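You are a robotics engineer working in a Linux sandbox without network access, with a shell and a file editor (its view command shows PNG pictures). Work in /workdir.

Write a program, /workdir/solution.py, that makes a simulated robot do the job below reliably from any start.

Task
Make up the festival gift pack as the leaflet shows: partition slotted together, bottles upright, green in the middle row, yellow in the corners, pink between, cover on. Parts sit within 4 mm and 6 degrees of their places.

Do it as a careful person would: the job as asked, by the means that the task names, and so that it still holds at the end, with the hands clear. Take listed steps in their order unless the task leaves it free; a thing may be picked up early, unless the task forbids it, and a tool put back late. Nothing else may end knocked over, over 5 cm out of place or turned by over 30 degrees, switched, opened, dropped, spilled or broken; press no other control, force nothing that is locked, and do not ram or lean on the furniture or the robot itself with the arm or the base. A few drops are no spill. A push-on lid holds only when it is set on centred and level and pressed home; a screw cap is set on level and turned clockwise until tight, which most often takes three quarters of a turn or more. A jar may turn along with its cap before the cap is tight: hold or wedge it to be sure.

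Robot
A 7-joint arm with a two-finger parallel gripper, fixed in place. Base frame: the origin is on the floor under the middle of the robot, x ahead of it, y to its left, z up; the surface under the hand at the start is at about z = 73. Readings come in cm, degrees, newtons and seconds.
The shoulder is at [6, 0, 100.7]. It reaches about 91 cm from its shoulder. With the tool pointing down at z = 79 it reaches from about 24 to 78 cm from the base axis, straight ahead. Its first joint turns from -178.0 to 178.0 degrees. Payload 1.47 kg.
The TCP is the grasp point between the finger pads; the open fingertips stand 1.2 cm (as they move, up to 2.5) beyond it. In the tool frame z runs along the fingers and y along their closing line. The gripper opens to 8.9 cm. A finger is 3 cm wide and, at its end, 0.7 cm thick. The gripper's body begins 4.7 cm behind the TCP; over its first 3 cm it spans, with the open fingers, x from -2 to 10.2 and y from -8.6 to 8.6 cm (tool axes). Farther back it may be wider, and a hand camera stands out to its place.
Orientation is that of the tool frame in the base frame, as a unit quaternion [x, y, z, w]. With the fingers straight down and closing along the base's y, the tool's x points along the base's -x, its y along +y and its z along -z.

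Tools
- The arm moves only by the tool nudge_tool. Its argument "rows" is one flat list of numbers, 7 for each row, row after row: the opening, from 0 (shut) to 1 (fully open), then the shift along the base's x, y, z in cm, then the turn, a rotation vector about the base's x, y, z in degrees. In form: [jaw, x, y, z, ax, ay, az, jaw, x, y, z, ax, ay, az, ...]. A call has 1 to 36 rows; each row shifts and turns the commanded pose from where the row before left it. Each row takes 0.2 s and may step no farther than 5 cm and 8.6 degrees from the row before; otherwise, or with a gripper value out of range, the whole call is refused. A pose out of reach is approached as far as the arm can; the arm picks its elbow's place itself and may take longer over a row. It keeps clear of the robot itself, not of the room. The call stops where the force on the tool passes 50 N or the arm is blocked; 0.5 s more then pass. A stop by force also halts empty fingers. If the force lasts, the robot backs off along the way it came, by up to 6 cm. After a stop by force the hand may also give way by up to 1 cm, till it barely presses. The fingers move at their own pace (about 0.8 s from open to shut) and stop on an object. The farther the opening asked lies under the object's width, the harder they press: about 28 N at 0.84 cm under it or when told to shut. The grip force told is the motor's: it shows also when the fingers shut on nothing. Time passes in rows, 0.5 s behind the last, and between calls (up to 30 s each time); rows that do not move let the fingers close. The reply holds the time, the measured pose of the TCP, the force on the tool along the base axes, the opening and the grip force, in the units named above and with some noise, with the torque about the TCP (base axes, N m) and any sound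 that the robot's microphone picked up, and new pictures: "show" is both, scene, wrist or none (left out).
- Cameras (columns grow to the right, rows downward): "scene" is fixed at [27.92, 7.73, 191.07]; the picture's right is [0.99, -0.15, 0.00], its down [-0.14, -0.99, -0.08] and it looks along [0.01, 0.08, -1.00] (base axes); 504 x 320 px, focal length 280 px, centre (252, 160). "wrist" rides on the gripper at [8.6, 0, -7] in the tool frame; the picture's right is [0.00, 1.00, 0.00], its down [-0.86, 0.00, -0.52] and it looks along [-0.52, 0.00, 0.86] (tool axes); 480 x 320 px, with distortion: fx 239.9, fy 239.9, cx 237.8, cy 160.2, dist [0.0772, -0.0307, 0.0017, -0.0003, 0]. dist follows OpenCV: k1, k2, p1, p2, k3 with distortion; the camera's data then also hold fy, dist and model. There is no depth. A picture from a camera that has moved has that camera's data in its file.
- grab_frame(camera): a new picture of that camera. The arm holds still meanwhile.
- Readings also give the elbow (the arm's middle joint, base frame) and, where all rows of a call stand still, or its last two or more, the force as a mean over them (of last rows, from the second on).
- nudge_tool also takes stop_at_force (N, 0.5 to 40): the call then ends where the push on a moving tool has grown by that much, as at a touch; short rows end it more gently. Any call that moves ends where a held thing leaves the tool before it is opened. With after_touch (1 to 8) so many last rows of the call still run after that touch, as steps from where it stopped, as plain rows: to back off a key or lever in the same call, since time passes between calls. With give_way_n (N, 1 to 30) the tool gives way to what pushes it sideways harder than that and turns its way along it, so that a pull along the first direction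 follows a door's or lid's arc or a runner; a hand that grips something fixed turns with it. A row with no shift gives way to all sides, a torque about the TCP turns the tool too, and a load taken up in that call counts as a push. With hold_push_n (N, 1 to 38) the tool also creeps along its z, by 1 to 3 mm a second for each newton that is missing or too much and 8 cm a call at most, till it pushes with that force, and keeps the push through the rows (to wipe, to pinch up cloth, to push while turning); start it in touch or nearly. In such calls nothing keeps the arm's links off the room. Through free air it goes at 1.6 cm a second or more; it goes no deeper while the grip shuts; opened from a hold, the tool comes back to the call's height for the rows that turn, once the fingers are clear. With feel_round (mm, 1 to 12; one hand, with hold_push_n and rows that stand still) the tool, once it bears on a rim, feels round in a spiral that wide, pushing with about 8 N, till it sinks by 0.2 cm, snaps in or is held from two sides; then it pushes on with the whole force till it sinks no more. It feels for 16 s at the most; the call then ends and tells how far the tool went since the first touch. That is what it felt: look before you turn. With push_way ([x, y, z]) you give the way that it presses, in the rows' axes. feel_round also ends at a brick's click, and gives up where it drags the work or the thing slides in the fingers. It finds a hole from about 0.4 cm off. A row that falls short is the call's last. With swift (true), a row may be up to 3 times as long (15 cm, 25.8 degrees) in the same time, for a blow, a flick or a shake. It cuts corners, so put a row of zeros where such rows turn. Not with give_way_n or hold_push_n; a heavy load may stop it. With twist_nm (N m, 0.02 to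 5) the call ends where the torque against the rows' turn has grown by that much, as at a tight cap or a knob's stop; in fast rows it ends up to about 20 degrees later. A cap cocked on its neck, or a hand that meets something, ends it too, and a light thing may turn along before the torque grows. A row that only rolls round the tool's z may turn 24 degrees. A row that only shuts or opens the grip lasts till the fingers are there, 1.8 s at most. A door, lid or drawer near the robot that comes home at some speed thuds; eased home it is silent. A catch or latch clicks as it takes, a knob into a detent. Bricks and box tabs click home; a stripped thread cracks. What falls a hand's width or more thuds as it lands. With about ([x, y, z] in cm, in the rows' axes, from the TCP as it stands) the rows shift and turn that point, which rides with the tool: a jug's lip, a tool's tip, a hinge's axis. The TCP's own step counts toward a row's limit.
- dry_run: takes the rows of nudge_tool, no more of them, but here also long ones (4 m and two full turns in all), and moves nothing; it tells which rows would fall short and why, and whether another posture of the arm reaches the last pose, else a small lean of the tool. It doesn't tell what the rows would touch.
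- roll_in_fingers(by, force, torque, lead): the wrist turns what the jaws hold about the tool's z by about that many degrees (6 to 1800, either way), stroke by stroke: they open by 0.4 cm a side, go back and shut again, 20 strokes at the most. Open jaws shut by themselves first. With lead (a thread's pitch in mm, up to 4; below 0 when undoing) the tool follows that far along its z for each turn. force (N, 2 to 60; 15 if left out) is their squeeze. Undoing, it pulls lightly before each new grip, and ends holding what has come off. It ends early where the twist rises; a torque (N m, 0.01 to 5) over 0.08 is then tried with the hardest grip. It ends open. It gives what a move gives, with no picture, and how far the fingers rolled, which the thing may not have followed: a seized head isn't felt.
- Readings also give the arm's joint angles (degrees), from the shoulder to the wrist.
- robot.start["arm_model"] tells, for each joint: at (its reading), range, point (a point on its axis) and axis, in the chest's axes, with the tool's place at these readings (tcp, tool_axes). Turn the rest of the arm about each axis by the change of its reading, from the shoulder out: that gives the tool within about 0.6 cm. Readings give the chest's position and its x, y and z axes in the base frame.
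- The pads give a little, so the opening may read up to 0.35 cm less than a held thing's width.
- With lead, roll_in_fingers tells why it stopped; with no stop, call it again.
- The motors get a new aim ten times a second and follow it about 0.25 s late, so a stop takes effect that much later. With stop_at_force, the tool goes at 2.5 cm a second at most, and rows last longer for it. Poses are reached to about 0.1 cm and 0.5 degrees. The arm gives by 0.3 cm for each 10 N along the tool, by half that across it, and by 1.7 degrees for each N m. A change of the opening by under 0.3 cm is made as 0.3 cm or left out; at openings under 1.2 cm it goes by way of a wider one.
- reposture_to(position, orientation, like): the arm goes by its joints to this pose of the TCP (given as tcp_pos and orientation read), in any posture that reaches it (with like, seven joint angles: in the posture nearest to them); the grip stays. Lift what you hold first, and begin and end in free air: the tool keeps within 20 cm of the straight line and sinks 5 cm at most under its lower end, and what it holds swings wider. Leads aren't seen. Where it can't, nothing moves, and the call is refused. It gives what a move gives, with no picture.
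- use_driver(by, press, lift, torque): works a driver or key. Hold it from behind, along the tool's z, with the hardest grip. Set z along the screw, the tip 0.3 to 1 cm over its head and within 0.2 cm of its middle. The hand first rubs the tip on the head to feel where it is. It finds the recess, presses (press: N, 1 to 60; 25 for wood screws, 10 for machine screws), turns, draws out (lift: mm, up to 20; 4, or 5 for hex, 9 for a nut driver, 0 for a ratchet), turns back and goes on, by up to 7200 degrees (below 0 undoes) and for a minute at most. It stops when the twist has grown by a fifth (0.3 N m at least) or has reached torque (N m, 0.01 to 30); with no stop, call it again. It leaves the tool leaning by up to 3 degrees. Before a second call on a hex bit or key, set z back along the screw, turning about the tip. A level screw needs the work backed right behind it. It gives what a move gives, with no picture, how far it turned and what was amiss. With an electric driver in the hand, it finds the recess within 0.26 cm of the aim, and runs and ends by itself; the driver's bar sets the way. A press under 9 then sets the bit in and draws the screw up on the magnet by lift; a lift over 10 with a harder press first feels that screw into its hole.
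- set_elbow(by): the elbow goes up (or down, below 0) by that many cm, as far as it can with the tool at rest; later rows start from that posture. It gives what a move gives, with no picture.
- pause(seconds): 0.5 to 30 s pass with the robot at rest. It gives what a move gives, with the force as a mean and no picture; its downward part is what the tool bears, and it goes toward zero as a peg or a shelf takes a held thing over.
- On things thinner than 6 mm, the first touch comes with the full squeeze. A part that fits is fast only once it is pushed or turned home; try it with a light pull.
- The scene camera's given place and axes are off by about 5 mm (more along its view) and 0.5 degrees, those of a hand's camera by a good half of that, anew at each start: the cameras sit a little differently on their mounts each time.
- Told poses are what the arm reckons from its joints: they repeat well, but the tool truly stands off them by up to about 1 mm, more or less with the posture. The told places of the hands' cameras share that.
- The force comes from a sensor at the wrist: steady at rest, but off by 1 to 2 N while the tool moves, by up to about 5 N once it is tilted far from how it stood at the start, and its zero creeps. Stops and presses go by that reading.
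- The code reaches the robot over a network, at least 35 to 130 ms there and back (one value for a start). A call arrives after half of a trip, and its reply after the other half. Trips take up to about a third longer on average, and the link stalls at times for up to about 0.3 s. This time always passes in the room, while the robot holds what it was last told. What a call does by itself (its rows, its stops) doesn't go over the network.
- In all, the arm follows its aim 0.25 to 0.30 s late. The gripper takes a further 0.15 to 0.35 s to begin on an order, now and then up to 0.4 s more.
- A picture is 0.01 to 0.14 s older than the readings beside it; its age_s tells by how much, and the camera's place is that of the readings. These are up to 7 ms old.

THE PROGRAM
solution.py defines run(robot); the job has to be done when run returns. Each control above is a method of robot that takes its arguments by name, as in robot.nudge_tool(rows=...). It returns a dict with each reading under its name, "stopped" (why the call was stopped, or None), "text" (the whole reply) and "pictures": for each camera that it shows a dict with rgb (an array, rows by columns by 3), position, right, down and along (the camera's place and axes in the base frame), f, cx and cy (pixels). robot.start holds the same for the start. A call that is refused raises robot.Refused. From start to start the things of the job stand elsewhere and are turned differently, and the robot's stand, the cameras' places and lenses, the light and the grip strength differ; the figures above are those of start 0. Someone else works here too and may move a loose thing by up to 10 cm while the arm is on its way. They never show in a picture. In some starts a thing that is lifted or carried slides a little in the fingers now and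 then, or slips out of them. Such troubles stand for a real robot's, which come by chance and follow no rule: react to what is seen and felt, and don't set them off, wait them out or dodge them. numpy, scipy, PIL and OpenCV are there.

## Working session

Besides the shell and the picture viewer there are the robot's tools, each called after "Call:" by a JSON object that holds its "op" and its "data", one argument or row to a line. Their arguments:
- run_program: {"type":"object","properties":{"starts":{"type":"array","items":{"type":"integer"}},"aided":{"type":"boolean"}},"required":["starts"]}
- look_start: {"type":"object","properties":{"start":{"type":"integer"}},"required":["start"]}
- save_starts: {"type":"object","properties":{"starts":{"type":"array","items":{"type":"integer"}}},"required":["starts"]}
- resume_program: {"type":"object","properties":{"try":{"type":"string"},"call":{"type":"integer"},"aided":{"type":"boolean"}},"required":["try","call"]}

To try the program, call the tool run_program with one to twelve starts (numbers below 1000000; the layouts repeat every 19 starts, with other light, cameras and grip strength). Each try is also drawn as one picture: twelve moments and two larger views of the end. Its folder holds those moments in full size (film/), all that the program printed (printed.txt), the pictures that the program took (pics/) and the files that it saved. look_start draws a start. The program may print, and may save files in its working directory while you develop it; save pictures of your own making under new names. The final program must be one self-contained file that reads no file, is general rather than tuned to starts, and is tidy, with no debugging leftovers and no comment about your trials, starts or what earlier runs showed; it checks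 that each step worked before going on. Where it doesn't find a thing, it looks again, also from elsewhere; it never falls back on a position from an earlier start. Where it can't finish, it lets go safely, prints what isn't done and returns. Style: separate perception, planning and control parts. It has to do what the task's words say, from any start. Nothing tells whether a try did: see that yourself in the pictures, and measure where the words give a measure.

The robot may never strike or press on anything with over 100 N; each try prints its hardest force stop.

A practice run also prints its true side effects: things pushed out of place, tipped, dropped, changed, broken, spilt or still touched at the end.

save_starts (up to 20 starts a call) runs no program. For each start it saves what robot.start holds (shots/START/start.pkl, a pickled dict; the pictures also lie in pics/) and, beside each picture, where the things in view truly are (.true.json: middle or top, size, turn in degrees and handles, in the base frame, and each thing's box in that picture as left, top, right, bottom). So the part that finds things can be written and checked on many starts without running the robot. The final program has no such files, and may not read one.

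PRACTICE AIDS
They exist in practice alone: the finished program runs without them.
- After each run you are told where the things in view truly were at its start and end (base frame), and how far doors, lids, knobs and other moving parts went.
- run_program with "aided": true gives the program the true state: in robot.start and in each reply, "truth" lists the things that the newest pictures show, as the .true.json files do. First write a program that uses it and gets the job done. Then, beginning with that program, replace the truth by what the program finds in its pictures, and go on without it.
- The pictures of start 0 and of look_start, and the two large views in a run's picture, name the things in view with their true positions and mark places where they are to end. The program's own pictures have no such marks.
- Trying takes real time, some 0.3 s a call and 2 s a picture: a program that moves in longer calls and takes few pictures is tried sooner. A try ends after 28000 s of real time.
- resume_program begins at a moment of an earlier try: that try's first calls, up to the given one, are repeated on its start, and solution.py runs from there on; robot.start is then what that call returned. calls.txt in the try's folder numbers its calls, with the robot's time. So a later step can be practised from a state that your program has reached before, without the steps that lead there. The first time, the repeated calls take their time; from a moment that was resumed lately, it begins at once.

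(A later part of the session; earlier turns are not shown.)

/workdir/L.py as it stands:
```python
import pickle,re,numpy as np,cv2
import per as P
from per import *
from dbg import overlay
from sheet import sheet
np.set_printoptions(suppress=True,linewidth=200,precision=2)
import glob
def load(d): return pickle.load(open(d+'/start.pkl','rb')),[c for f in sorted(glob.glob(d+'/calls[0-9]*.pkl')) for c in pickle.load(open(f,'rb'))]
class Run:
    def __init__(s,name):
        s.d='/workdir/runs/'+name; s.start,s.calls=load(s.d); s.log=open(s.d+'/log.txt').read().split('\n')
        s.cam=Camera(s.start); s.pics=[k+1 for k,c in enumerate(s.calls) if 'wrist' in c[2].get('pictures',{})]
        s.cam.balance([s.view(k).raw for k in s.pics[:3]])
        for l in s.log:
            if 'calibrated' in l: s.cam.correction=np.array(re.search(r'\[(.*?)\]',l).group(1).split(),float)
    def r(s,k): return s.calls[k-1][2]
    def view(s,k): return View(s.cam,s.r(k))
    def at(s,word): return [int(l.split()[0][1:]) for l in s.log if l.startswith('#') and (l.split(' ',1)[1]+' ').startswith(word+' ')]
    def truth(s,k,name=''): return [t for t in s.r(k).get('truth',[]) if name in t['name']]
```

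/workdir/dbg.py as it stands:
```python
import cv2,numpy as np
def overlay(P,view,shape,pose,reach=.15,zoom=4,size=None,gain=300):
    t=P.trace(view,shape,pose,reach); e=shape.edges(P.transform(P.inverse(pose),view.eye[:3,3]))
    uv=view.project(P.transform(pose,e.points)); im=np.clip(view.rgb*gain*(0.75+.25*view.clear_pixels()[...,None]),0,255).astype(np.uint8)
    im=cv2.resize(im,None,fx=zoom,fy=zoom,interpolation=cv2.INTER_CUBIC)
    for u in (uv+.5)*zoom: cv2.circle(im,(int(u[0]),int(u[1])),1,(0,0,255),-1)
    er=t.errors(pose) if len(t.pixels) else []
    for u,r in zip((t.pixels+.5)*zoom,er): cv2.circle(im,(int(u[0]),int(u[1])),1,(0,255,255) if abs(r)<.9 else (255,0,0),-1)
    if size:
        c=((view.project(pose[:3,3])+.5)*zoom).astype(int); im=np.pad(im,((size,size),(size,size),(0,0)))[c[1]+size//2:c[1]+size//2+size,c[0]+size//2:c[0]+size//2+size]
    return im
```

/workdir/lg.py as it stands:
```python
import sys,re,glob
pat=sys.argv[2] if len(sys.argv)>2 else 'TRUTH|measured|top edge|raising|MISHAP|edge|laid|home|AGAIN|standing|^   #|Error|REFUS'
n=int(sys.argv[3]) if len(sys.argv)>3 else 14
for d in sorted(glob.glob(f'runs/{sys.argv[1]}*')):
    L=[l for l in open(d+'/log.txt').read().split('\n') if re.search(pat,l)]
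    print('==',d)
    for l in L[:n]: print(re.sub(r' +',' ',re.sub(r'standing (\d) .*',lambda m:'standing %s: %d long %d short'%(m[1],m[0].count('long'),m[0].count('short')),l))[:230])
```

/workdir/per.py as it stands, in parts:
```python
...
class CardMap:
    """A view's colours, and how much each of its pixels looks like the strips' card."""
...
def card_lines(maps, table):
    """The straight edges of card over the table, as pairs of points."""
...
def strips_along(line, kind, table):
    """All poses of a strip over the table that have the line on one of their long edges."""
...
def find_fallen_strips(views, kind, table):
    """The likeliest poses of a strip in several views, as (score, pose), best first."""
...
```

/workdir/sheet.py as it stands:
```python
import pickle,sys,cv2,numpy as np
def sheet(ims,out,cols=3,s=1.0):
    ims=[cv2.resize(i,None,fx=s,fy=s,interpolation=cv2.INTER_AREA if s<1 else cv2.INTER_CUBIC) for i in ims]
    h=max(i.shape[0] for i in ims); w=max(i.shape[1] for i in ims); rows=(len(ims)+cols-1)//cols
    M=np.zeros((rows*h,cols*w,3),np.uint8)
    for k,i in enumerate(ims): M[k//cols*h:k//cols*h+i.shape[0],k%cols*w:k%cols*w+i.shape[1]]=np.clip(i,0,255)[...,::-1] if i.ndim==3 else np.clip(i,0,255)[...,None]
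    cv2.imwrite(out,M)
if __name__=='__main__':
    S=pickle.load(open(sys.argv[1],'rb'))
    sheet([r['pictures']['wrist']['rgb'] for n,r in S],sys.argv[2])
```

Call:
{"op": "run_program", "data": {
  "starts": [0,1,2,3,4,5,6,7,8,11,12,14],
  "aided": true
}}

```text
start 0: the program ran to its end; ended at 1809 s after 672 calls; force stops 0; side effects: none; picture: runs/024_start0/film.png
truly, at the start (base frame, cm): gift pack base middle [31.3, 34.1, 76.0], turned 71.0 degrees; gift pack cover middle [16.3, 65.4, 79.5], turned -38.0 degrees; long partition strip middle [8.3, 55.0, 76.8], turned -38.0 degrees; long partition strip middle [9.7, 56.8, 76.8], turned -38.0 degrees; short partition strip middle [4.1, 49.6, 76.8], turned -38.0 degrees; short partition strip middle [5.5, 51.4, 76.8], turned -38.0 degrees; short partition strip middle [6.9, 53.2, 76.8], turned -38.0 degrees; mango sherbet bottle middle [49.2, 1.7, 80.0], turned 72.0 degrees; rose sherbet bottle middle [54.8, -4.0, 80.0], turned 63.0 degrees; rose sherbet bottle middle [60.3, 1.3, 80.0], turned 45.0 degrees; mango sherbet bottle middle [54.6, 7.0, 80.0], turned 54.0 degrees; khus sherbet bottle middle [41.6, 7.7, 80.0], turned -62.0 degrees; khus sherbet bottle middle [48.9, 14.6, 80.0], turned 51.0 degrees; khus sherbet bottle middle [54.5, 18.0, 80.0], turned 45.0 degrees; khus sherbet bottle middle [59.9, 23.4, 80.0], turned 27.0 degrees; mango sherbet bottle middle [60.1, 12.3, 80.0], turned 36.0 degrees
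truly, at the end (base frame, cm): gift pack base middle [29.6, 34.5, 76.0], turned 69.0 degrees; gift pack cover middle [16.5, 65.4, 79.5], turned -40.0 degrees; long partition strip middle [32.1, 33.6, 76.8], turned -111.0 degrees; long partition strip middle [27.2, 35.5, 76.8], turned -111.0 degrees; short partition strip middle [29.7, 34.6, 76.8], turned 159.0 degrees; short partition strip middle [31.5, 39.5, 76.8], turned 159.0 degrees; short partition strip middle [12.7, 60.6, 82.9], turned -40.0 degrees; mango sherbet bottle middle [49.2, 1.7, 80.0], turned 72.0 degrees; rose sherbet bottle middle [54.8, -4.0, 80.0], turned 63.0 degrees; rose sherbet bottle middle [60.3, 1.3, 80.0], turned 45.0 degrees; mango sherbet bottle middle [54.6, 7.0, 80.0], turned 54.0 degrees; khus sherbet bottle middle [41.6, 7.7, 80.0], turned -62.0 degrees; khus sherbet bottle middle [48.9, 14.6, 80.0], turned 51.0 degrees; khus sherbet bottle middle [54.5, 18.0, 80.0], turned 45.0 degrees; khus sherbet bottle middle [59.9, 23.4, 80.0], turned 27.0 degrees; mango sherbet bottle middle [60.1, 12.3, 80.0], turned 36.0 degrees
long strip: the part slipped out of the fingers
long strip: the fingers met something on their way down
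long strip: the fingers did not get hold of the part
long strip: the part does not go into its place
long strip: the part slipped out of the fingers
short strip: the part slipped out of the fingers
short strip: the part slipped out of the fingers
short strip: the fingers did not get hold of the part
short strip: the part slipped out of the fingers
short strip: the fingers did not get hold of the part
short strip: the fingers did not get hold of the fallen strip
short strip: the fingers did not get hold of the fallen strip
short strip: the fingers did not get hold of the fallen strip
short strip: the fingers did not get hold of the fallen strip
Stopped: the short strip could not be put in its place.
Not put in place: short strip, green bottle, green bottle, green bottle, green bottle, pink bottle, pink bottle, pink bottle, pink bottle, yellow bottle, yellow bottle, yellow bottle, yellow bottle, cover

start 1: the program did not end by itself; ended at 105 s after 42 calls; force stops 0; side effects: none; picture: runs/024_start1/film.png
truly, at the start (base frame, cm): gift pack base middle [30.6, 48.5, 76.0], turned -130.0 degrees; gift pack cover middle [13.9, 79.0, 79.5], turned -44.0 degrees; long partition strip middle [4.9, 69.5, 76.8], turned -44.0 degrees; long partition strip middle [6.5, 71.2, 76.8], turned -44.0 degrees; short partition strip middle [0.1, 64.5, 76.8], turned -44.0 degrees; short partition strip middle [1.7, 66.2, 76.8], turned -44.0 degrees; short partition strip middle [3.3, 67.9, 76.8], turned -44.0 degrees; mango sherbet bottle middle [45.9, 14.9, 80.0], turned 66.0 degrees; rose sherbet bottle middle [52.5, 8.5, 80.0], turned -124.0 degrees; rose sherbet bottle middle [56.8, 13.4, 80.0], turned 39.0 degrees; mango sherbet bottle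 middle [51.8, 19.7, 80.0], turned 48.0 degrees; khus sherbet bottle middle [40.9, 21.2, 80.0], turned 12.0 degrees; khus sherbet bottle middle [46.8, 25.9, 80.0], turned 57.0 degrees; khus sherbet bottle middle [52.8, 30.6, 80.0], turned 39.0 degrees; khus sherbet bottle middle [58.7, 35.4, 80.0], turned 21.0 degrees; mango sherbet bottle middle [57.8, 24.4, 80.0], turned 30.0 degrees
truly, at the end (base frame, cm): gift pack base middle [30.6, 48.5, 76.0], turned -130.0 degrees; gift pack cover middle [13.9, 79.0, 79.5], turned -44.0 degrees; long partition strip middle [4.7, 69.7, 77.9], turned -44.0 degrees; long partition strip middle [6.5, 71.2, 76.8], turned -44.0 degrees; short partition strip middle [0.1, 64.5, 76.8], turned -44.0 degrees; short partition strip middle [1.7, 66.2, 76.8], turned -44.0 degrees; short partition strip middle [3.3, 67.9, 76.8], turned -44.0 degrees; mango sherbet bottle middle [45.9, 14.9, 80.0], turned 66.0 degrees; rose sherbet bottle middle [52.5, 8.5, 80.0], turned -124.0 degrees; rose sherbet bottle middle [56.8, 13.4, 80.0], turned 39.0 degrees; mango sherbet bottle middle [51.8, 19.7, 80.0], turned 48.0 degrees; khus sherbet bottle middle [40.9, 21.2, 80.0], turned 12.0 degrees; khus sherbet bottle middle [46.8, 25.9, 80.0], turned 57.0 degrees; khus sherbet bottle middle [52.8, 30.6, 80.0], turned 39.0 degrees; khus sherbet bottle middle [58.7, 35.4, 80.0], turned 21.0 degrees; mango sherbet bottle middle [57.8, 24.4, 80.0], turned 30.0 degrees
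long strip: the part slipped out of the fingers

start 2: the program ran to its end; ended at 406 s after 162 calls; force stops 0; side effects: none; picture: runs/024_start2/film.png
truly, at the start (base frame, cm): gift pack base middle [45.7, -1.2, 76.0], turned -86.0 degrees; gift pack cover middle [53.4, 32.1, 79.5], turned -89.0 degrees; long partition strip middle [40.3, 32.0, 76.8], turned -89.0 degrees; long partition strip middle [42.6, 32.0, 76.8], turned -89.0 degrees; short partition strip middle [33.4, 31.9, 76.8], turned -89.0 degrees; short partition strip middle [35.7, 31.9, 76.8], turned -89.0 degrees; short partition strip middle [38.0, 31.9, 76.8], turned -89.0 degrees; mango sherbet bottle middle [33.8, -33.6, 80.0], turned 39.0 degrees; rose sherbet bottle middle [33.9, -43.0, 80.0], turned -175.0 degrees; rose sherbet bottle middle [42.9, -39.9, 80.0], turned 12.0 degrees; mango sherbet bottle middle [41.3, -32.1, 80.0], turned 21.0 degrees; khus sherbet bottle middle [32.2, -25.8, 80.0], turned -15.0 degrees; khus sherbet bottle middle [39.6, -24.2, 80.0], turned 30.0 degrees; khus sherbet bottle middle [47.1, -22.7, 80.0], turned 12.0 degrees; khus sherbet bottle middle [54.5, -21.1, 80.0], turned -6.0 degrees; mango sherbet bottle middle [48.7, -30.5, 80.0], turned 3.0 degrees
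truly, at the end (base frame, cm): gift pack base middle [45.7, -1.2, 76.0], turned -86.0 degrees; gift pack cover middle [53.4, 32.1, 79.5], turned -89.0 degrees; long partition strip middle [40.5, 31.9, 76.8], turned -89.0 degrees; long partition strip middle [42.6, 32.0, 76.8], turned -89.0 degrees; short partition strip middle [33.4, 31.9, 76.8], turned -89.0 degrees; short partition strip middle [35.7, 31.9, 76.8], turned -89.0 degrees; short partition strip middle [38.0, 31.9, 76.8], turned -89.0 degrees; mango sherbet bottle middle [33.8, -33.6, 80.0], turned 39.0 degrees; rose sherbet bottle middle [33.9, -43.0, 80.0], turned -175.0 degrees; rose sherbet bottle middle [42.9, -39.9, 80.0], turned 12.0 degrees; mango sherbet bottle middle [41.3, -32.1, 80.0], turned 21.0 degrees; khus sherbet bottle middle [32.2, -25.8, 80.0], turned -15.0 degrees; khus sherbet bottle middle [39.6, -24.2, 80.0], turned 30.0 degrees; khus sherbet bottle middle [47.1, -22.7, 80.0], turned 12.0 degrees; khus sherbet bottle middle [54.5, -21.1, 80.0], turned -6.0 degrees; mango sherbet bottle middle [48.7, -30.5, 80.0], turned 3.0 degrees
long strip: the part slipped out of the fingers
long strip: the fingers met something on their way down
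long strip: the fingers met something on their way down
long strip: the fingers met something on their way down
long strip: the fingers met something on their way down
long strip: the fingers met something on their way down
Stopped: the long strip could not be put in its place.
Not put in place: long strip, long strip, short strip, short strip, short strip, green bottle, green bottle, green bottle, green bottle, pink bottle, pink bottle, pink bottle, pink bottle, yellow bottle, yellow bottle, yellow bottle, yellow bottle, cover

start 3: the program ran to its end; ended at 594 s after 234 calls; force stops 0; side effects: none; picture: runs/024_start3/film.png
truly, at the start (base frame, cm): gift pack base middle [32.9, 51.5, 76.0], turned 107.0 degrees; gift pack cover middle [14.8, 80.3, 79.5], turned -39.0 degrees; long partition strip middle [6.6, 70.1, 76.8], turned -39.0 degrees; long partition strip middle [8.0, 71.9, 76.8], turned -39.0 degrees; short partition strip middle [2.3, 64.7, 76.8], turned -39.0 degrees; short partition strip middle [3.7, 66.5, 76.8], turned -39.0 degrees; short partition strip middle [5.2, 68.3, 76.8], turned -39.0 degrees; mango sherbet bottle middle [44.6, 20.2, 80.0], turned 20.0 degrees; rose sherbet bottle middle [50.6, 13.6, 80.0], turned 57.0 degrees; rose sherbet bottle middle [56.5, 18.4, 80.0], turned 39.0 degrees; mango sherbet bottle middle [51.4, 24.6, 80.0], turned 48.0 degrees; khus sherbet bottle middle [40.4, 26.0, 80.0], turned 12.0 degrees; khus sherbet bottle middle [46.3, 30.8, 80.0], turned 57.0 degrees; khus sherbet bottle middle [52.2, 35.6, 80.0], turned 39.0 degrees; khus sherbet bottle middle [56.5, 40.9, 80.0], turned -122.0 degrees; mango sherbet bottle middle [57.1, 31.4, 80.0], turned -140.0 degrees
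truly, at the end (base frame, cm): gift pack base middle [32.9, 51.5, 76.0], turned 107.0 degrees; gift pack cover middle [17.0, 83.3, 79.5], turned -37.0 degrees; long partition strip middle [35.5, 52.2, 76.8], turned -73.0 degrees; long partition strip middle [8.7, 72.3, 75.7], turned -37.0 degrees; short partition strip middle [4.9, 67.2, 76.8], turned -37.0 degrees; short partition strip middle [6.4, 69.2, 76.8], turned -37.0 degrees; short partition strip middle [32.2, 51.2, 73.9], turned -72.0 degrees; mango sherbet bottle middle [44.6, 20.2, 80.0], turned 20.0 degrees; rose sherbet bottle middle [50.6, 13.6, 80.0], turned 57.0 degrees; rose sherbet bottle middle [56.5, 18.4, 80.0], turned 39.0 degrees; mango sherbet bottle middle [51.4, 24.6, 80.0], turned 48.0 degrees; khus sherbet bottle middle [40.4, 26.0, 80.0], turned 12.0 degrees; khus sherbet bottle middle [46.3, 30.8, 80.0], turned 57.0 degrees; khus sherbet bottle middle [52.2, 35.6, 80.0], turned 39.0 degrees; khus sherbet bottle middle [56.5, 40.9, 80.0], turned -122.0 degrees; mango sherbet bottle middle [57.1, 31.4, 80.0], turned -140.0 degrees
long strip: the part slipped out of the fingers
long strip: the part slipped out of the fingers
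long strip: there is no room for the fingers round the fallen strip
long strip: there is no room for the fingers round the fallen strip
long strip: there is no room for the fingers round the fallen strip
long strip: there is no room for the fingers round the fallen strip
Stopped: the long strip could not be put in its place.
Not put in place: long strip, short strip, short strip, short strip, green bottle, green bottle, green bottle, green bottle, pink bottle, pink bottle, pink bottle, pink bottle, yellow bottle, yellow bottle, yellow bottle, yellow bottle, cover

start 4: the program ran to its end; ended at 612 s after 220 calls; force stops 0; side effects: none; picture: runs/024_start4/film.png
truly, at the start (base frame, cm): gift pack base middle [30.3, 38.8, 76.0], turned -145.0 degrees; gift pack cover middle [18.5, 64.2, 79.5], turned -47.0 degrees; long partition strip middle [8.8, 55.4, 76.8], turned -47.0 degrees; long partition strip middle [10.5, 56.9, 76.8], turned -47.0 degrees; short partition strip middle [3.8, 50.7, 76.8], turned -47.0 degrees; short partition strip middle [5.4, 52.2, 76.8], turned -47.0 degrees; short partition strip middle [7.1, 53.8, 76.8], turned -47.0 degrees; mango sherbet bottle middle [53.8, -0.3, 80.0], turned 82.0 degrees; rose sherbet bottle middle [60.3, -4.9, 80.0], turned 73.0 degrees; rose sherbet bottle middle [64.7, 1.4, 80.0], turned 55.0 degrees; mango sherbet bottle middle [58.1, 5.9, 80.0], turned 64.0 degrees; khus sherbet bottle middle [47.2, 4.2, 80.0], turned 28.0 degrees; khus sherbet bottle middle [51.5, 10.5, 80.0], turned 73.0 degrees; khus sherbet bottle middle [55.8, 16.7, 80.0], turned 55.0 degrees; khus sherbet bottle middle [60.2, 23.0, 80.0], turned 37.0 degrees; mango sherbet bottle middle [62.4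, 12.2, 80.0], turned 46.0 degrees
truly, at the end (base frame, cm): gift pack base middle [30.3, 38.8, 76.0], turned -145.0 degrees; gift pack cover middle [18.7, 64.4, 79.5], turned -47.0 degrees; long partition strip middle [13.9, 60.0, 82.9], turned 133.0 degrees; long partition strip middle [10.5, 56.9, 76.8], turned -47.0 degrees; short partition strip middle [3.8, 50.7, 76.8], turned -47.0 degrees; short partition strip middle [5.4, 52.2, 76.8], turned -47.0 degrees; short partition strip middle [7.1, 53.8, 76.8], turned -47.0 degrees; mango sherbet bottle middle [53.8, -0.3, 80.0], turned 82.0 degrees; rose sherbet bottle middle [60.3, -4.9, 80.0], turned 73.0 degrees; rose sherbet bottle middle [64.7, 1.4, 80.0], turned 55.0 degrees; mango sherbet bottle middle [58.1, 5.9, 80.0], turned 64.0 degrees; khus sherbet bottle middle [47.2, 4.2, 80.0], turned 28.0 degrees; khus sherbet bottle middle [51.5, 10.5, 80.0], turned 73.0 degrees; khus sherbet bottle middle [55.8, 16.7, 80.0], turned 55.0 degrees; khus sherbet bottle middle [60.2, 23.0, 80.0], turned 37.0 degrees; mango sherbet bottle middle [62.4, 12.2, 80.0], turned 46.0 degrees
long strip: the part slipped out of the fingers
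long strip: the fingers did not get hold of the part
long strip: the fingers did not get hold of the fallen strip
long strip: the fingers did not get hold of the fallen strip
long strip: the fingers did not get hold of the fallen strip
long strip: the fingers did not get hold of the fallen strip
Stopped: the long strip could not be put in its place.
Not put in place: long strip, long strip, short strip, short strip, short strip, green bottle, green bottle, green bottle, green bottle, pink bottle, pink bottle, pink bottle, pink bottle, yellow bottle, yellow bottle, yellow bottle, yellow bottle, cover

start 5: the program ran to its end; ended at 911 s after 378 calls; force stops 0; side effects: none; picture: runs/024_start5/film.png
truly, at the start (base frame, cm): gift pack base middle [43.1, 45.7, 76.0], turned -143.0 degrees; gift pack cover middle [23.2, 69.7, 79.5], turned -44.0 degrees; long partition strip middle [14.1, 60.4, 76.8], turned -44.0 degrees; long partition strip middle [15.7, 62.0, 76.8], turned -44.0 degrees; short partition strip middle [9.2, 55.5, 76.8], turned -44.0 degrees; short partition strip middle [10.9, 57.1, 76.8], turned -44.0 degrees; short partition strip middle [12.5, 58.7, 76.8], turned -44.0 degrees; mango sherbet bottle middle [53.0, 16.7, 80.0], turned 76.0 degrees; rose sherbet bottle middle [58.4, 9.9, 80.0], turned 126.0 degrees; rose sherbet bottle middle [64.0, 17.1, 80.0], turned 49.0 degrees; mango sherbet bottle middle [58.0, 22.4, 80.0], turned 58.0 degrees; khus sherbet bottle middle [47.0, 22.0, 80.0], turned 22.0 degrees; khus sherbet bottle middle [52.0, 27.7, 80.0], turned 67.0 degrees; khus sherbet bottle middle [57.0, 33.4, 80.0], turned 49.0 degrees; khus sherbet bottle middle [62.0, 39.1, 80.0], turned 31.0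 degrees; mango sherbet bottle middle [63.0, 28.1, 80.0], turned 40.0 degrees
truly, at the end (base frame, cm): gift pack base middle [43.1, 45.6, 76.0], turned -143.0 degrees; gift pack cover middle [23.2, 69.6, 79.5], turned -45.0 degrees; long partition strip middle [41.5, 47.7, 76.8], turned -143.0 degrees; long partition strip middle [44.6, 43.4, 76.8], turned -143.0 degrees; short partition strip middle [43.0, 45.5, 76.8], turned -53.0 degrees; short partition strip middle [10.8, 57.1, 76.8], turned -45.0 degrees; short partition strip middle [12.3, 58.7, 76.8], turned -45.0 degrees; mango sherbet bottle middle [53.0, 16.7, 80.0], turned 76.0 degrees; rose sherbet bottle middle [58.4, 9.9, 80.0], turned 126.0 degrees; rose sherbet bottle middle [64.0, 17.1, 80.0], turned 49.0 degrees; mango sherbet bottle middle [58.0, 22.4, 80.0], turned 58.0 degrees; khus sherbet bottle middle [47.0, 22.0, 80.0], turned 22.0 degrees; khus sherbet bottle middle [52.0, 27.7, 80.0], turned 67.0 degrees; khus sherbet bottle middle [57.0, 33.4, 80.0], turned 49.0 degrees; khus sherbet bottle middle [62.0, 39.1, 80.0], turned 31.0 degrees; mango sherbet bottle middle [63.0, 28.1, 80.0], turned 40.0 degrees
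long strip: the part slipped out of the fingers
long strip: the fingers did not get hold of the part
long strip: the part slipped out of the fingers
long strip: the part slipped out of the fingers
short strip: the part slipped out of the fingers
short strip: the fingers did not get hold of the part
short strip: the fingers met something on their way down
short strip: the fingers met something on their way down
short strip: the fingers met something on their way down
short strip: the fingers met something on their way down
short strip: the fingers met something on their way down
short strip: the fingers met something on their way down
Stopped: the short strip could not be put in its place.
Not put in place: short strip, short strip, green bottle, green bottle, green bottle, green bottle, pink bottle, pink bottle, pink bottle, pink bottle, yellow bottle, yellow bottle, yellow bottle, yellow bottle, cover

start 6: the program did not end by itself; ended at 101 s after 43 calls; force stops 0; side effects: none; picture: runs/024_start6/film.png
truly, at the start (base frame, cm): gift pack base middle [33.3, 37.3, 76.0], turned 41.0 degrees; gift pack cover middle [15.6, 65.8, 79.5], turned -45.0 degrees; long partition strip middle [6.3, 56.6, 76.8], turned -45.0 degrees; long partition strip middle [7.9, 58.2, 76.8], turned -45.0 degrees; short partition strip middle [1.4, 51.7, 76.8], turned -45.0 degrees; short partition strip middle [3.0, 53.3, 76.8], turned -45.0 degrees; short partition strip middle [4.7, 55.0, 76.8], turned -45.0 degrees; mango sherbet bottle middle [47.6, 6.8, 80.0], turned 74.0 degrees; rose sherbet bottle middle [53.9, -0.4, 80.0], turned 155.0 degrees; rose sherbet bottle middle [58.6, 7.0, 80.0], turned 47.0 degrees; mango sherbet bottle middle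 [52.7, 12.4, 80.0], turned 56.0 degrees; khus sherbet bottle middle [41.7, 12.2, 80.0], turned 20.0 degrees; khus sherbet bottle middle [46.8, 17.8, 80.0], turned 65.0 degrees; khus sherbet bottle middle [51.9, 23.4, 80.0], turned 47.0 degrees; khus sherbet bottle middle [57.1, 29.0, 80.0], turned 29.0 degrees; mango sherbet bottle middle [57.8, 18.0, 80.0], turned 38.0 degrees
truly, at the end (base frame, cm): gift pack base middle [33.3, 37.3, 76.0], turned 41.0 degrees; gift pack cover middle [15.6, 65.8, 79.5], turned -45.0 degrees; long partition strip middle [6.2, 56.7, 76.8], turned -45.0 degrees; long partition strip middle [7.9, 58.2, 76.8], turned -45.0 degrees; short partition strip middle [1.4, 51.7, 76.8], turned -45.0 degrees; short partition strip middle [3.0, 53.3, 76.8], turned -45.0 degrees; short partition strip middle [4.7, 55.0, 76.8], turned -45.0 degrees; mango sherbet bottle middle [47.6, 6.8, 80.0], turned 74.0 degrees; rose sherbet bottle middle [53.9, -0.4, 80.0], turned 155.0 degrees; rose sherbet bottle middle [58.6, 7.0, 80.0], turned 47.0 degrees; mango sherbet bottle middle [52.7, 12.4, 80.0], turned 56.0 degrees; khus sherbet bottle middle [41.7, 12.2, 80.0], turned 20.0 degrees; khus sherbet bottle middle [46.8, 17.8, 80.0], turned 65.0 degrees; khus sherbet bottle middle [51.9, 23.4, 80.0], turned 47.0 degrees; khus sherbet bottle middle [57.1, 29.0, 80.0], turned 29.0 degrees; mango sherbet bottle middle [57.8, 18.0, 80.0], turned 38.0 degrees
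long strip: the part slipped out of the fingers

start 7: the program ran to its end; ended at 614 s after 217 calls; force stops 0; side effects: none; picture: runs/024_start7/film.png
truly, at the start (base frame, cm): gift pack base middle [40.9, 34.5, 76.0], turned -134.0 degrees; gift pack cover middle [28.0, 64.9, 79.5], turned -63.0 degrees; long partition strip middle [16.3, 58.9, 76.8], turned -63.0 degrees; long partition strip middle [18.4, 60.0, 76.8], turned -63.0 degrees; short partition strip middle [10.2, 55.8, 76.8], turned -63.0 degrees; short partition strip middle [12.3, 56.8, 76.8], turned -63.0 degrees; short partition strip middle [14.3, 57.9, 76.8], turned -63.0 degrees; mango sherbet bottle middle [57.6, 4.7, 80.0], turned -44.0 degrees; rose sherbet bottle middle [63.5, 0.8, 80.0], turned 59.0 degrees; rose sherbet bottle middle [69.3, 5.8, 80.0], turned 41.0 degrees; mango sherbet bottle middle [64.0, 11.9, 80.0], turned 50.0 degrees; khus sherbet bottle middle [53.0, 12.9, 80.0], turned 14.0 degrees; khus sherbet bottle middle [58.7, 17.9, 80.0], turned 59.0 degrees; khus sherbet bottle middle [64.5, 22.9, 80.0], turned 41.0 degrees; khus sherbet bottle middle [70.2, 27.9, 80.0], turned 23.0 degrees; mango sherbet bottle middle [69.7, 16.9, 80.0], turned 32.0 degrees
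truly, at the end (base frame, cm): gift pack base middle [40.9, 34.5, 76.0], turned -134.0 degrees; gift pack cover middle [28.3, 65.1, 79.5], turned -63.0 degrees; long partition strip middle [22.6, 62.2, 82.9], turned 117.0 degrees; long partition strip middle [18.4, 60.0, 76.8], turned -63.0 degrees; short partition strip middle [10.2, 55.8, 76.8], turned -63.0 degrees; short partition strip middle [12.3, 56.8, 76.8], turned -63.0 degrees; short partition strip middle [14.3, 57.9, 76.8], turned -63.0 degrees; mango sherbet bottle middle [57.6, 4.7, 80.0], turned -44.0 degrees; rose sherbet bottle middle [63.5, 0.8, 80.0], turned 59.0 degrees; rose sherbet bottle middle [69.3, 5.8, 80.0], turned 41.0 degrees; mango sherbet bottle middle [64.0, 11.9, 80.0], turned 50.0 degrees; khus sherbet bottle middle [53.0, 12.9, 80.0], turned 14.0 degrees; khus sherbet bottle middle [58.7, 17.9, 80.0], turned 59.0 degrees; khus sherbet bottle middle [64.5, 22.9, 80.0], turned 41.0 degrees; khus sherbet bottle middle [70.2, 27.9, 80.0], turned 23.0 degrees; mango sherbet bottle middle [69.7, 16.9, 80.0], turned 32.0 degrees
long strip: the part slipped out of the fingers
long strip: the fingers did not get hold of the part
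long strip: the fingers did not get hold of the fallen strip
long strip: the fingers did not get hold of the fallen strip
long strip: the fingers did not get hold of the fallen strip
long strip: the fingers did not get hold of the fallen strip
Stopped: the long strip could not be put in its place.
Not put in place: long strip, long strip, short strip, short strip, short strip, green bottle, green bottle, green bottle, green bottle, pink bottle, pink bottle, pink bottle, pink bottle, yellow bottle, yellow bottle, yellow bottle, yellow bottle, cover

start 8: the program ran to its end; ended at 252 s after 95 calls; force stops 0; side effects: none; picture: runs/024_start8/film.png
truly, at the start (base frame, cm): gift pack base middle [56.9, 15.6, 76.0], turned -16.0 degrees; gift pack cover middle [61.3, 47.9, 79.5], turned 79.0 degrees; long partition strip middle [47.6, 46.3, 76.8], turned -102.0 degrees; long partition strip middle [49.9, 45.8, 76.8], turned -102.0 degrees; short partition strip middle [40.9, 47.7, 76.8], turned -102.0 degrees; short partition strip middle [43.1, 47.2, 76.8], turned -102.0 degrees; short partition strip middle [45.4, 46.7, 76.8], turned -102.0 degrees; mango sherbet bottle middle [41.8, -11.6, 80.0], turned 20.0 degrees; rose sherbet bottle middle [40.9, -19.6, 80.0], turned 11.0 degrees; rose sherbet bottle middle [48.5, -20.5, 80.0], turned -7.0 degrees; mango sherbet bottle middle [49.4, -12.5, 80.0], turned 2.0 degrees; khus sherbet bottle middle [42.8, -3.7, 80.0], turned -34.0 degrees; khus sherbet bottle middle [50.3, -4.6, 80.0], turned 11.0 degrees; khus sherbet bottle middle [57.9, -5.4, 80.0], turned -7.0 degrees; khus sherbet bottle middle [65.4, -6.3, 80.0], turned -25.0 degrees; mango sherbet bottle middle [56.9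, -13.4, 80.0], turned -16.0 degrees
truly, at the end (base frame, cm): gift pack base middle [56.9, 15.6, 76.0], turned -16.0 degrees; gift pack cover middle [61.3, 47.9, 79.5], turned 79.0 degrees; long partition strip middle [57.7, 18.1, 76.8], turned 164.0 degrees; long partition strip middle [50.6, 45.6, 78.3], turned -101.0 degrees; short partition strip middle [40.9, 47.7, 76.8], turned -102.0 degrees; short partition strip middle [43.1, 47.2, 76.8], turned -102.0 degrees; short partition strip middle [45.4, 46.7, 76.8], turned -102.0 degrees; mango sherbet bottle middle [41.8, -11.6, 80.0], turned 20.0 degrees; rose sherbet bottle middle [40.9, -19.6, 80.0], turned 11.0 degrees; rose sherbet bottle middle [48.5, -20.5, 80.0], turned -7.0 degrees; mango sherbet bottle middle [49.4, -12.5, 80.0], turned 2.0 degrees; khus sherbet bottle middle [42.8, -3.7, 80.0], turned -34.0 degrees; khus sherbet bottle middle [50.3, -4.6, 80.0], turned 11.0 degrees; khus sherbet bottle middle [57.9, -5.4, 80.0], turned -7.0 degrees; khus sherbet bottle middle [65.4, -6.3, 80.0], turned -25.0 degrees; mango sherbet bottle middle [56.9, -13.4, 80.0], turned -16.0 degrees
long strip: the part slipped out of the fingers
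long strip: the part slipped out of the fingers
Stopped: a strip has fallen against the cover.
Not put in place: long strip, short strip, short strip, short strip, green bottle, green bottle, green bottle, green bottle, pink bottle, pink bottle, pink bottle, pink bottle, yellow bottle, yellow bottle, yellow bottle, yellow bottle, cover

start 11: the program ran to its end; ended at 489 s after 198 calls; force stops 0; side effects: none; picture: runs/024_start11/film.png
truly, at the start (base frame, cm): gift pack base middle [34.8, 30.1, 76.0], turned 4.0 degrees; gift pack cover middle [22.2, 59.7, 79.5], turned -43.0 degrees; long partition strip middle [13.2, 50.1, 76.8], turned -43.0 degrees; long partition strip middle [14.8, 51.8, 76.8], turned -43.0 degrees; short partition strip middle [8.5, 45.1, 76.8], turned -43.0 degrees; short partition strip middle [10.1, 46.8, 76.8], turned -43.0 degrees; short partition strip middle [11.7, 48.5, 76.8], turned -43.0 degrees; mango sherbet bottle middle [55.1, -2.1, 80.0], turned -60.0 degrees; rose sherbet bottle middle [64.1, -8.8, 80.0], turned 49.0 degrees; rose sherbet bottle middle [68.3, -2.2, 80.0], turned 46.0 degrees; mango sherbet bottle middle [62.6, 3.4, 80.0], turned 55.0 degrees; khus sherbet bottle middle [50.1, 3.1, 80.0], turned 121.0 degrees; khus sherbet bottle middle [56.9, 9.0, 80.0], turned 64.0 degrees; khus sherbet bottle middle [62.2, 14.4, 80.0], turned 46.0 degrees; khus sherbet bottle middle [67.5, 19.8, 80.0], turned 28.0 degrees; mango sherbet bottle middle [67.9, 8.8, 80.0], turned 37.0 degrees
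truly, at the end (base frame, cm): gift pack base middle [34.8, 30.1, 76.0], turned 4.0 degrees; gift pack cover middle [22.2, 59.7, 79.5], turned -43.0 degrees; long partition strip middle [15.5, 46.3, 77.9], turned -45.0 degrees; long partition strip middle [14.8, 51.8, 76.8], turned -43.0 degrees; short partition strip middle [8.5, 45.1, 76.8], turned -43.0 degrees; short partition strip middle [10.1, 46.8, 76.8], turned -43.0 degrees; short partition strip middle [11.6, 48.3, 76.8], turned -43.0 degrees; mango sherbet bottle middle [55.1, -2.1, 80.0], turned -60.0 degrees; rose sherbet bottle middle [64.1, -8.8, 80.0], turned 49.0 degrees; rose sherbet bottle middle [68.3, -2.2, 80.0], turned 46.0 degrees; mango sherbet bottle middle [62.6, 3.4, 80.0], turned 55.0 degrees; khus sherbet bottle middle [50.1, 3.1, 80.0], turned 121.0 degrees; khus sherbet bottle middle [56.9, 9.0, 80.0], turned 64.0 degrees; khus sherbet bottle middle [62.2, 14.4, 80.0], turned 46.0 degrees; khus sherbet bottle middle [67.5, 19.8, 80.0], turned 28.0 degrees; mango sherbet bottle middle [67.9, 8.8, 80.0], turned 37.0 degrees
long strip: the part slipped out of the fingers
long strip: the fingers did not get hold of the part
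long strip: the fingers did not get hold of the part
long strip: the fingers did not get hold of the part
long strip: the fingers did not get hold of the part
long strip: the fingers did not get hold of the part
Stopped: the long strip could not be put in its place.
Not put in place: long strip, long strip, short strip, short strip, short strip, green bottle, green bottle, green bottle, green bottle, pink bottle, pink bottle, pink bottle, pink bottle, yellow bottle, yellow bottle, yellow bottle, yellow bottle, cover

start 12: the program did not end by itself; ended at 100 s after 42 calls; force stops 0; side effects: none; picture: runs/024_start12/film.png
truly, at the start (base frame, cm): gift pack base middle [35.6, 47.2, 76.0], turned -163.0 degrees; gift pack cover middle [21.2, 74.5, 79.5], turned -50.0 degrees; long partition strip middle [11.2, 66.1, 76.8], turned -50.0 degrees; long partition strip middle [13.0, 67.5, 76.8], turned -50.0 degrees; short partition strip middle [5.9, 61.6, 76.8], turned -50.0 degrees; short partition strip middle [7.7, 63.1, 76.8], turned -50.0 degrees; short partition strip middle [9.4, 64.6, 76.8], turned -50.0 degrees; mango sherbet bottle middle [45.9, 17.7, 80.0], turned 81.0 degrees; rose sherbet bottle middle [52.4, 10.6, 80.0], turned -129.0 degrees; rose sherbet bottle middle [58.4, 17.2, 80.0], turned 38.0 degrees; mango sherbet bottle middle [53.5, 23.5, 80.0], turned 47.0 degrees; khus sherbet bottle middle [42.6, 25.1, 80.0], turned 11.0 degrees; khus sherbet bottle middle [48.6, 29.8, 80.0], turned 56.0 degrees; khus sherbet bottle middle [54.6, 34.5, 80.0], turned 38.0 degrees; khus sherbet bottle middle [60.6, 39.1, 80.0], turned 20.0 degrees; mango sherbet bottle middle [59.5, 28.2, 80.0], turned 29.0 degrees
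truly, at the end (base frame, cm): gift pack base middle [35.6, 47.2, 76.0], turned -163.0 degrees; gift pack cover middle [21.2, 74.5, 79.5], turned -50.0 degrees; long partition strip middle [12.3, 66.9, 78.0], turned -50.0 degrees; long partition strip middle [13.1, 67.7, 76.8], turned -50.0 degrees; short partition strip middle [5.9, 61.6, 76.8], turned -50.0 degrees; short partition strip middle [7.7, 63.1, 76.8], turned -50.0 degrees; short partition strip middle [9.4, 64.6, 76.8], turned -50.0 degrees; mango sherbet bottle middle [45.9, 17.7, 80.0], turned 81.0 degrees; rose sherbet bottle middle [52.4, 10.6, 80.0], turned -129.0 degrees; rose sherbet bottle middle [58.4, 17.2, 80.0], turned 38.0 degrees; mango sherbet bottle middle [53.5, 23.5, 80.0], turned 47.0 degrees; khus sherbet bottle middle [42.6, 25.1, 80.0], turned 11.0 degrees; khus sherbet bottle middle [48.6, 29.8, 80.0], turned 56.0 degrees; khus sherbet bottle middle [54.6, 34.5, 80.0], turned 38.0 degrees; khus sherbet bottle middle [60.6, 39.1, 80.0], turned 20.0 degrees; mango sherbet bottle middle [59.5, 28.2, 80.0], turned 29.0 degrees
long strip: the part slipped out of the fingers

start 14: the program ran to its end; ended at 709 s after 288 calls; force stops 0; side effects: none; picture: runs/024_start14/film.png
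truly, at the start (base frame, cm): gift pack base middle [39.4, 47.6, 76.0], turned 153.0 degrees; gift pack cover middle [16.1, 77.6, 79.5], turned -48.0 degrees; long partition strip middle [6.4, 68.8, 76.8], turned -48.0 degrees; long partition strip middle [8.1, 70.3, 76.8], turned -48.0 degrees; short partition strip middle [1.3, 64.1, 76.8], turned -48.0 degrees; short partition strip middle [3.0, 65.7, 76.8], turned -48.0 degrees; short partition strip middle [4.7, 67.2, 76.8], turned -48.0 degrees; mango sherbet bottle middle [49.8, 14.3, 80.0], turned 70.0 degrees; rose sherbet bottle middle [56.0, 9.8, 80.0], turned -131.0 degrees; rose sherbet bottle middle [60.9, 13.7, 80.0], turned 43.0 degrees; mango sherbet bottle middle [55.4, 19.5, 80.0], turned 52.0 degrees; khus sherbet bottle middle [44.3, 20.1, 80.0], turned 16.0 degrees; khus sherbet bottle middle [49.9, 25.3, 80.0], turned 61.0 degrees; khus sherbet bottle middle [55.4, 30.5, 80.0], turned 43.0 degrees; khus sherbet bottle middle [60.9, 35.8, 80.0], turned 25.0 degrees; mango sherbet bottle middle [60.9, 24.7, 80.0], turned 34.0 degrees
truly, at the end (base frame, cm): gift pack base middle [39.4, 47.6, 76.0], turned 153.0 degrees; gift pack cover middle [16.0, 77.4, 79.5], turned -48.0 degrees; long partition strip middle [40.6, 50.0, 76.8], turned 153.0 degrees; long partition strip middle [38.2, 45.3, 76.8], turned 153.0 degrees; short partition strip middle [10.6, 62.3, 76.8], turned -54.0 degrees; short partition strip middle [39.4, 47.7, 76.8], turned -117.0 degrees; short partition strip middle [4.0, 67.6, 76.8], turned -48.0 degrees; mango sherbet bottle middle [49.8, 14.3, 80.0], turned 70.0 degrees; rose sherbet bottle middle [56.0, 9.8, 80.0], turned -131.0 degrees; rose sherbet bottle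 middle [60.9, 13.7, 80.0], turned 43.0 degrees; mango sherbet bottle middle [55.4, 19.5, 80.0], turned 52.0 degrees; khus sherbet bottle middle [44.3, 20.1, 80.0], turned 16.0 degrees; khus sherbet bottle middle [49.9, 25.3, 80.0], turned 61.0 degrees; khus sherbet bottle middle [55.4, 30.5, 80.0], turned 43.0 degrees; khus sherbet bottle middle [60.9, 35.8, 80.0], turned 25.0 degrees; mango sherbet bottle middle [60.9, 24.7, 80.0], turned 34.0 degrees
long strip: the part slipped out of the fingers
long strip: the part slipped out of the fingers
short strip: the part slipped out of the fingers
short strip: the fingers met something on their way down
short strip: the fingers met something on their way down
short strip: the fingers met something on their way down
short strip: the fingers met something on their way down
short strip: the fingers met something on their way down
short strip: the fingers met something on their way down
Stopped: the short strip could not be put in its place.
Not put in place: short strip, short strip, green bottle, green bottle, green bottle, green bottle, pink bottle, pink bottle, pink bottle, pink bottle, yellow bottle, yellow bottle, yellow bottle, yellow bottle, cover
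```

```bash
cd /workdir && ls -la runs/024_start1 runs/024_start1/pics | head -50; cat runs/024_start1/printed.txt; tail -4 runs/024_start1/calls.txt | cut -c1-200; free -g; nproc; ulimit -a | grep -i "mem\|cpu"; cat /sys/fs/cgroup/memory.max /sys/fs/cgroup/memory.events 2>/dev/null
```

```text
runs/024_start1:
total 1556
drwxr-xr-x   4 agent agent    4096 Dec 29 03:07 .
drwxr-xr-x 109 agent agent    4096 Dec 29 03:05 ..
-rw-r--r--   1 agent agent     892 Jan  1  1970 calls.txt
drwxr-xr-x   2 agent agent    4096 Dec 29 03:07 film
-rw-r--r--   1 agent agent 1473033 Jan  1  1970 film.png
drwxr-xr-x   2 agent agent    4096 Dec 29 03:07 pics
-rw-r--r--   1 agent agent      48 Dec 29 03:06 printed.txt
-rw-r--r--   1 agent agent   91189 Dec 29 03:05 solution.py

runs/024_start1/pics:
total 6296
drwxr-xr-x 2 agent agent   4096 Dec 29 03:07 .
drwxr-xr-x 4 agent agent   4096 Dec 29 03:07 ..
-rw-r--r-- 1 agent agent    195 Jan  1  1970 000_scene.json
-rw-r--r-- 1 agent agent 248038 Jan  1  1970 000_scene.png
-rw-r--r-- 1 agent agent    272 Jan  1  1970 000_wrist.json
-rw-r--r-- 1 agent agent 236477 Jan  1  1970 000_wrist.png
-rw-r--r-- 1 agent agent    280 Jan  1  1970 004_wrist.json
-rw-r--r-- 1 agent agent 240776 Jan  1  1970 004_wrist.png
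-rw-r--r-- 1 agent agent    276 Jan  1  1970 007_wrist.json
-rw-r--r-- 1 agent agent 236532 Jan  1  1970 007_wrist.png
-rw-r--r-- 1 agent agent    277 Jan  1  1970 010_wrist.json
-rw-r--r-- 1 agent agent 251975 Jan  1  1970 010_wrist.png
-rw-r--r-- 1 agent agent    278 Jan  1  1970 013_wrist.json
-rw-r--r-- 1 agent agent 241165 Jan  1  1970 013_wrist.png
-rw-r--r-- 1 agent agent    275 Jan  1  1970 014_wrist.json
-rw-r--r-- 1 agent agent 242989 Jan  1  1970 014_wrist.png
-rw-r--r-- 1 agent agent    276 Jan  1  1970 016_wrist.json
-rw-r--r-- 1 agent agent 235606 Jan  1  1970 016_wrist.png
-rw-r--r-- 1 agent agent    279 Jan  1  1970 017_wrist.json
-rw-r--r-- 1 agent agent 240409 Jan  1  1970 017_wrist.png
-rw-r--r-- 1 agent agent    278 Jan  1  1970 019_wrist.json
-rw-r--r-- 1 agent agent 242594 Jan  1  1970 019_wrist.png
-rw-r--r-- 1 agent agent    278 Jan  1  1970 020_wrist.json
-rw-r--r-- 1 agent agent 246810 Jan  1  1970 020_wrist.png
-rw-r--r-- 1 agent agent    276 Jan  1  1970 022_wrist.json
-rw-r--r-- 1 agent agent 240465 Jan  1  1970 022_wrist.png
-rw-r--r-- 1 agent agent    278 Jan  1  1970 025_wrist.json
-rw-r--r-- 1 agent agent 246825 Jan  1  1970 025_wrist.png
-rw-r--r-- 1 agent agent    275 Jan  1  1970 027_wrist.json
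-rw-r--r-- 1 agent agent 230711 Jan  1  1970 027_wrist.png
-rw-r--r-- 1 agent agent    276 Jan  1  1970 029_wrist.json
-rw-r--r-- 1 agent agent 230930 Jan  1  1970 029_wrist.png
-rw-r--r-- 1 agent agent    275 Jan  1  1970 030_wrist.json
-rw-r--r-- 1 agent agent 231766 Jan  1  1970 030_wrist.png
-rw-r--r-- 1 agent agent    278 Jan  1  1970 041_wrist.json
-rw-r--r-- 1 agent agent 242861 Jan  1  1970 041_wrist.png
-rw-r--r-- 1 agent agent    278 Jan  1  1970 042_wrist.json
long strip: the part slipped out of the fingers
39 97.0 s nudge_tool
40 99.4 s nudge_tool
41 101.9 s nudge_tool
42 104.8 s nudge_tool
               total        used        free      shared  buff/cache   available
Mem:               3           0           2           0           0           3
Swap:              0           0           0
2
max locked memory           (kbytes, -l) 8192
max memory size             (kbytes, -m) unlimited
cpu time                   (seconds, -t) unlimited
virtual memory              (kbytes, -v) unlimited
```

```bash
cd /workdir && dmesg 2>/dev/null | tail -5; cat > t56.py <<'EOF'
from L import *
import tracemalloc,time,resource
R=Run('024_start2')
k=R.at('standing')[0]; ks=[j for j in R.pics if j<=k][-5:]
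views=[R.view(j) for j in ks]
print(resource.getrusage(0).ru_maxrss/1e3)
tracemalloc.start(); t=time.time()
f=find_fallen_strips(views,'long',73.1)
print(time.time()-t,tracemalloc.get_traced_memory()[1]/1e6,resource.getrusage(0).ru_maxrss/1e3)
maps=[CardMap(v) for v in views]; print(sum(len(strips_along(l,'long',73.1)) for l in card_lines(maps,73.1)))
EOF
python t56.py; for n in 0 2 3 4 5 7 8 11 14; do python lg.py 024_start$n "DROPPED|TRUTH|standing|fallen|measured|raising|edge|laid|gripped|MISHAP" 400 | cut -c1-190 > /tmp/l$n.txt; done; cat /tmp/l2.txt | head -20; head -24 /tmp/l4.txt;  head -20 /tmp/l7.txt; head -20 /tmp/l11.txt
```

```text
140.856
20.987671375274658 506.732369 686.032
119652
== runs/024_start2
#26 gripped 0.27 [ 0.02 -0.01 0.79]
#28 DROPPED 3 (40.30 31.90 87.78)
#28 MISHAP the part slipped out of the fingers
#36 TRUTH ()
#45 standing 2: 2 long 3 short
#53 MISHAP the fingers met something on their way down
#61 TRUTH ()
#70 standing 2: 2 long 3 short
#78 MISHAP the fingers met something on their way down
#86 TRUTH ()
#95 standing 2: 2 long 3 short
#103 MISHAP the fingers met something on their way down
#111 TRUTH ()
#120 standing 2: 2 long 3 short
#128 MISHAP the fingers met something on their way down
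#136 TRUTH ()
#145 standing 2: 2 long 3 short
#153 MISHAP the fingers met something on their way down
== runs/024_start4
#24 gripped 0.27 [0. 0. 0.8]
#27 DROPPED 9 (22.87 46.88 94.99)
#27 MISHAP the part slipped out of the fingers
#35 TRUTH ((long (30.70 39.20 76.60) -134.00 88))
#44 standing 2: 1 long 3 short
#44 fallen (<[10.41 56.87 79.82] yaw -47.3 tilt 1.2> <[10.38 56.82 80.01] yaw -47.2 tilt 4.1> <[10.35 56.86 79.96] yaw 132.6 tilt 3.4>)
#51 fallen (<[32.85 37.05 76.58] yaw 131.4 tilt 88.9> <[32.93 36.96 76.43] yaw 129.1 tilt 88.9> <[28.57 41.2 76.43] yaw -49.2 tilt 88.6> <[10.39 56.94 79.7 ] yaw 132.6 tilt 1.2> <[36.41 40.7
#58 measured 0.75 85.19 [30.63 39.24 76.57] <[32.72 37.11 76.81] yaw 117.2 tilt 85.3> [[32.71 37.08 76.93] yaw 116.7 tilt 85.3 sup 0.50 n 254 sd [0. 0.03 0.01 0. 0.06 0.32]]
#63 edge touch False [-0.14 -0.19 1.47] (0.06 -0.08 0.03) [-0.3 -0.2 -0.3]
#64 edges 5.97 [-0.52 -0.31 -0.08]
#67 laid [-0.05 0.03 0.72]
#68 raising <[11.64 57.9 87.4 ] yaw -47.4 tilt 45.0> 45.00 0 0 1.60 0.00 0.00
#74 gripped 0.00 [ 0.06 -0.12 1.02]
#75 MISHAP the fingers did not get hold of the part
#83 TRUTH ((long (13.70 59.90 82.90) 133.00 90))
#96 standing 2: 1 long 3 short
#96 fallen (<[11.53 57.81 82.93] yaw 144.8 tilt 89.1> <[11.47 57.69 83.05] yaw -113.0 tilt 89.7> <[11.56 57.83 83.13] yaw -51.6 tilt 78.5> <[15.96 61.85 82.84] yaw -24.1 tilt 89.5> <[15.96 6
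#103 measured 0.86 -89.36 [13.7 59.78 82.82] <[11.5 57.74 82.86] yaw 129.2 tilt 89.4> [[11.52 57.77 83.03] yaw 135.6 tilt 89.4 sup 0.50 n 261 sd [0. 0.02 0.01 0. 0.05 0.23]]
#107 edge touch True [-0. 0.15 -0.76] (0.05 -0.12 0.00) [-1.3 -1.3 1.1]
#108 edges 0.00 [-0.58 -0.36 0. ]
#109 MISHAP the fingers did not get hold of the fallen strip
#117 TRUTH ((long (13.80 59.90 82.90) 133.00 90))
#130 standing 2: 1 long 3 short
== runs/024_start7
#24 gripped 0.27 [-0.04 -0.05 0.85]
#27 DROPPED 4 (26.75 51.91 94.94)
#27 MISHAP the part slipped out of the fingers
#35 TRUTH ((long (26.00 54.30 82.90) -68.00 90))
#48 standing 2: 1 long 3 short
#48 fallen (<[28.82 55.42 82.78] yaw 117.4 tilt 88.7> <[28.81 55.43 82.78] yaw -63.9 tilt 88.2> <[29.03 55.34 82.56] yaw 72.6 tilt 88.6> <[26.77 60.34 82.79] yaw 126.3 tilt 88.9>)
#55 measured 0.72 -90.38 [26. 54.29 82.83] <[28.77 55.43 82.81] yaw 77.4 tilt 89.6> [[28.74 55.42 83.11] yaw 116.3 tilt 89.6 sup 0.49 n 260 sd [0. 0.02 0.01 0. 0.05 0.22]]
#59 edge touch True [ 0.02 -0.08 0.51] (-0.07 0.11 0.00) [0.5 0.2 1.6]
#60 edges 5.99 [1.51 0.38 3.29]
#64 laid [-0.04 0.01 -0.31]
#65 raising <[19.78 60.71 87.39] yaw 117.0 tilt 45.0> -45.00 180 0 1.60 -0.00 0.00
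#71 gripped 0.00 [-0.06 -0.11 1.13]
#72 MISHAP the fingers did not get hold of the part
#80 TRUTH ((long (22.40 62.00 82.90) 117.00 90))
#93 standing 2: 1 long 3 short
#93 fallen (<[19.75 60.7 82.82] yaw 115.1 tilt 88.9> <[19.78 60.76 82.75] yaw 143.3 tilt 89.5> <[19.88 60.76 82.7 ] yaw 130.9 tilt 87.4> <[19.71 60.73 82.96] yaw -28.9 tilt 87.0> <[25.14 63.
#100 measured 0.73 -89.76 [22.32 62. 82.77] <[19.65 60.64 82.78] yaw 55.7 tilt 89.8> [[19.72 60.67 83.14] yaw 86.7 tilt 89.8 sup 0.49 n 256 sd [0. 0.02 0.01 0. 0.05 0.21]]
#104 edge touch True [-0.02 0.13 -0.92] (-0.01 0.11 -0.01) [0.9 0.1 2.1]
#105 edges 0.00 [1. 0.24 0.6 ]
== runs/024_start11
#24 gripped 0.28 [0.03 0.05 0.8 ]
#27 DROPPED 5 (18.89 47.42 94.98)
#27 MISHAP the part slipped out of the fingers
#35 TRUTH ((long (15.50 46.30 77.90) -44.00 29))
#44 standing 2: 1 long 2 short
#44 fallen (<[14.36 45.26 80.72] yaw -46.0 tilt 13.0> <[14.33 45.26 80.71] yaw -45.3 tilt 15.7> <[10.43 48.99 80.4 ] yaw -41.3 tilt 18.9> <[10.36 48.79 79.98] yaw -41.2 tilt 42.4> <[10.36 49
#51 measured 0.51 21.91 [15.07 45.99 78.48] <[14.22 45.25 81.26] yaw -43.1 tilt 22.0> [[14.35 45.35 80.58] yaw -43.0 tilt 22.0 sup 0.53 n 283 sd [0. 0.01 0.02 0. 0.16 0.07]]
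#51 raising <[15.76 46.87 81.7 ] yaw -44.0 tilt 2.0> -0.00 0 0 1.21 0.00 0.00
#57 gripped 0.00 [ 0. -0.01 1.64]
#58 MISHAP the fingers did not get hold of the part
#66 TRUTH ((long (15.50 46.30 77.90) -44.00 29))
#75 standing 2: 1 long 2 short
#75 fallen (<[14.34 45.29 80.77] yaw -44.9 tilt 16.1> <[14.41 45.27 80.79] yaw -46.4 tilt 11.1> <[10.43 48.99 80.39] yaw -41.5 tilt 19.0> <[10.53 49.07 80.55] yaw 136.9 tilt 19.3> <[10.16 48
#82 measured 0.52 21.98 [15.05 45.98 78.5 ] <[14.2 45.24 81.28] yaw -43.1 tilt 22.1> [[14.34 45.35 80.6 ] yaw -43.1 tilt 22.1 sup 0.53 n 272 sd [0. 0.01 0.02 0. 0.19 0.07]]
#82 raising <[15.75 46.87 81.71] yaw -44.0 tilt 2.1> 0.00 0 0 1.21 0.00 0.00
#88 gripped 0.00 [0.07 0.07 1.61]
#89 MISHAP the fingers did not get hold of the part
#97 TRUTH ((long (15.50 46.30 77.90) -44.00 29))
#106 standing 2: 1 long 2 short
```

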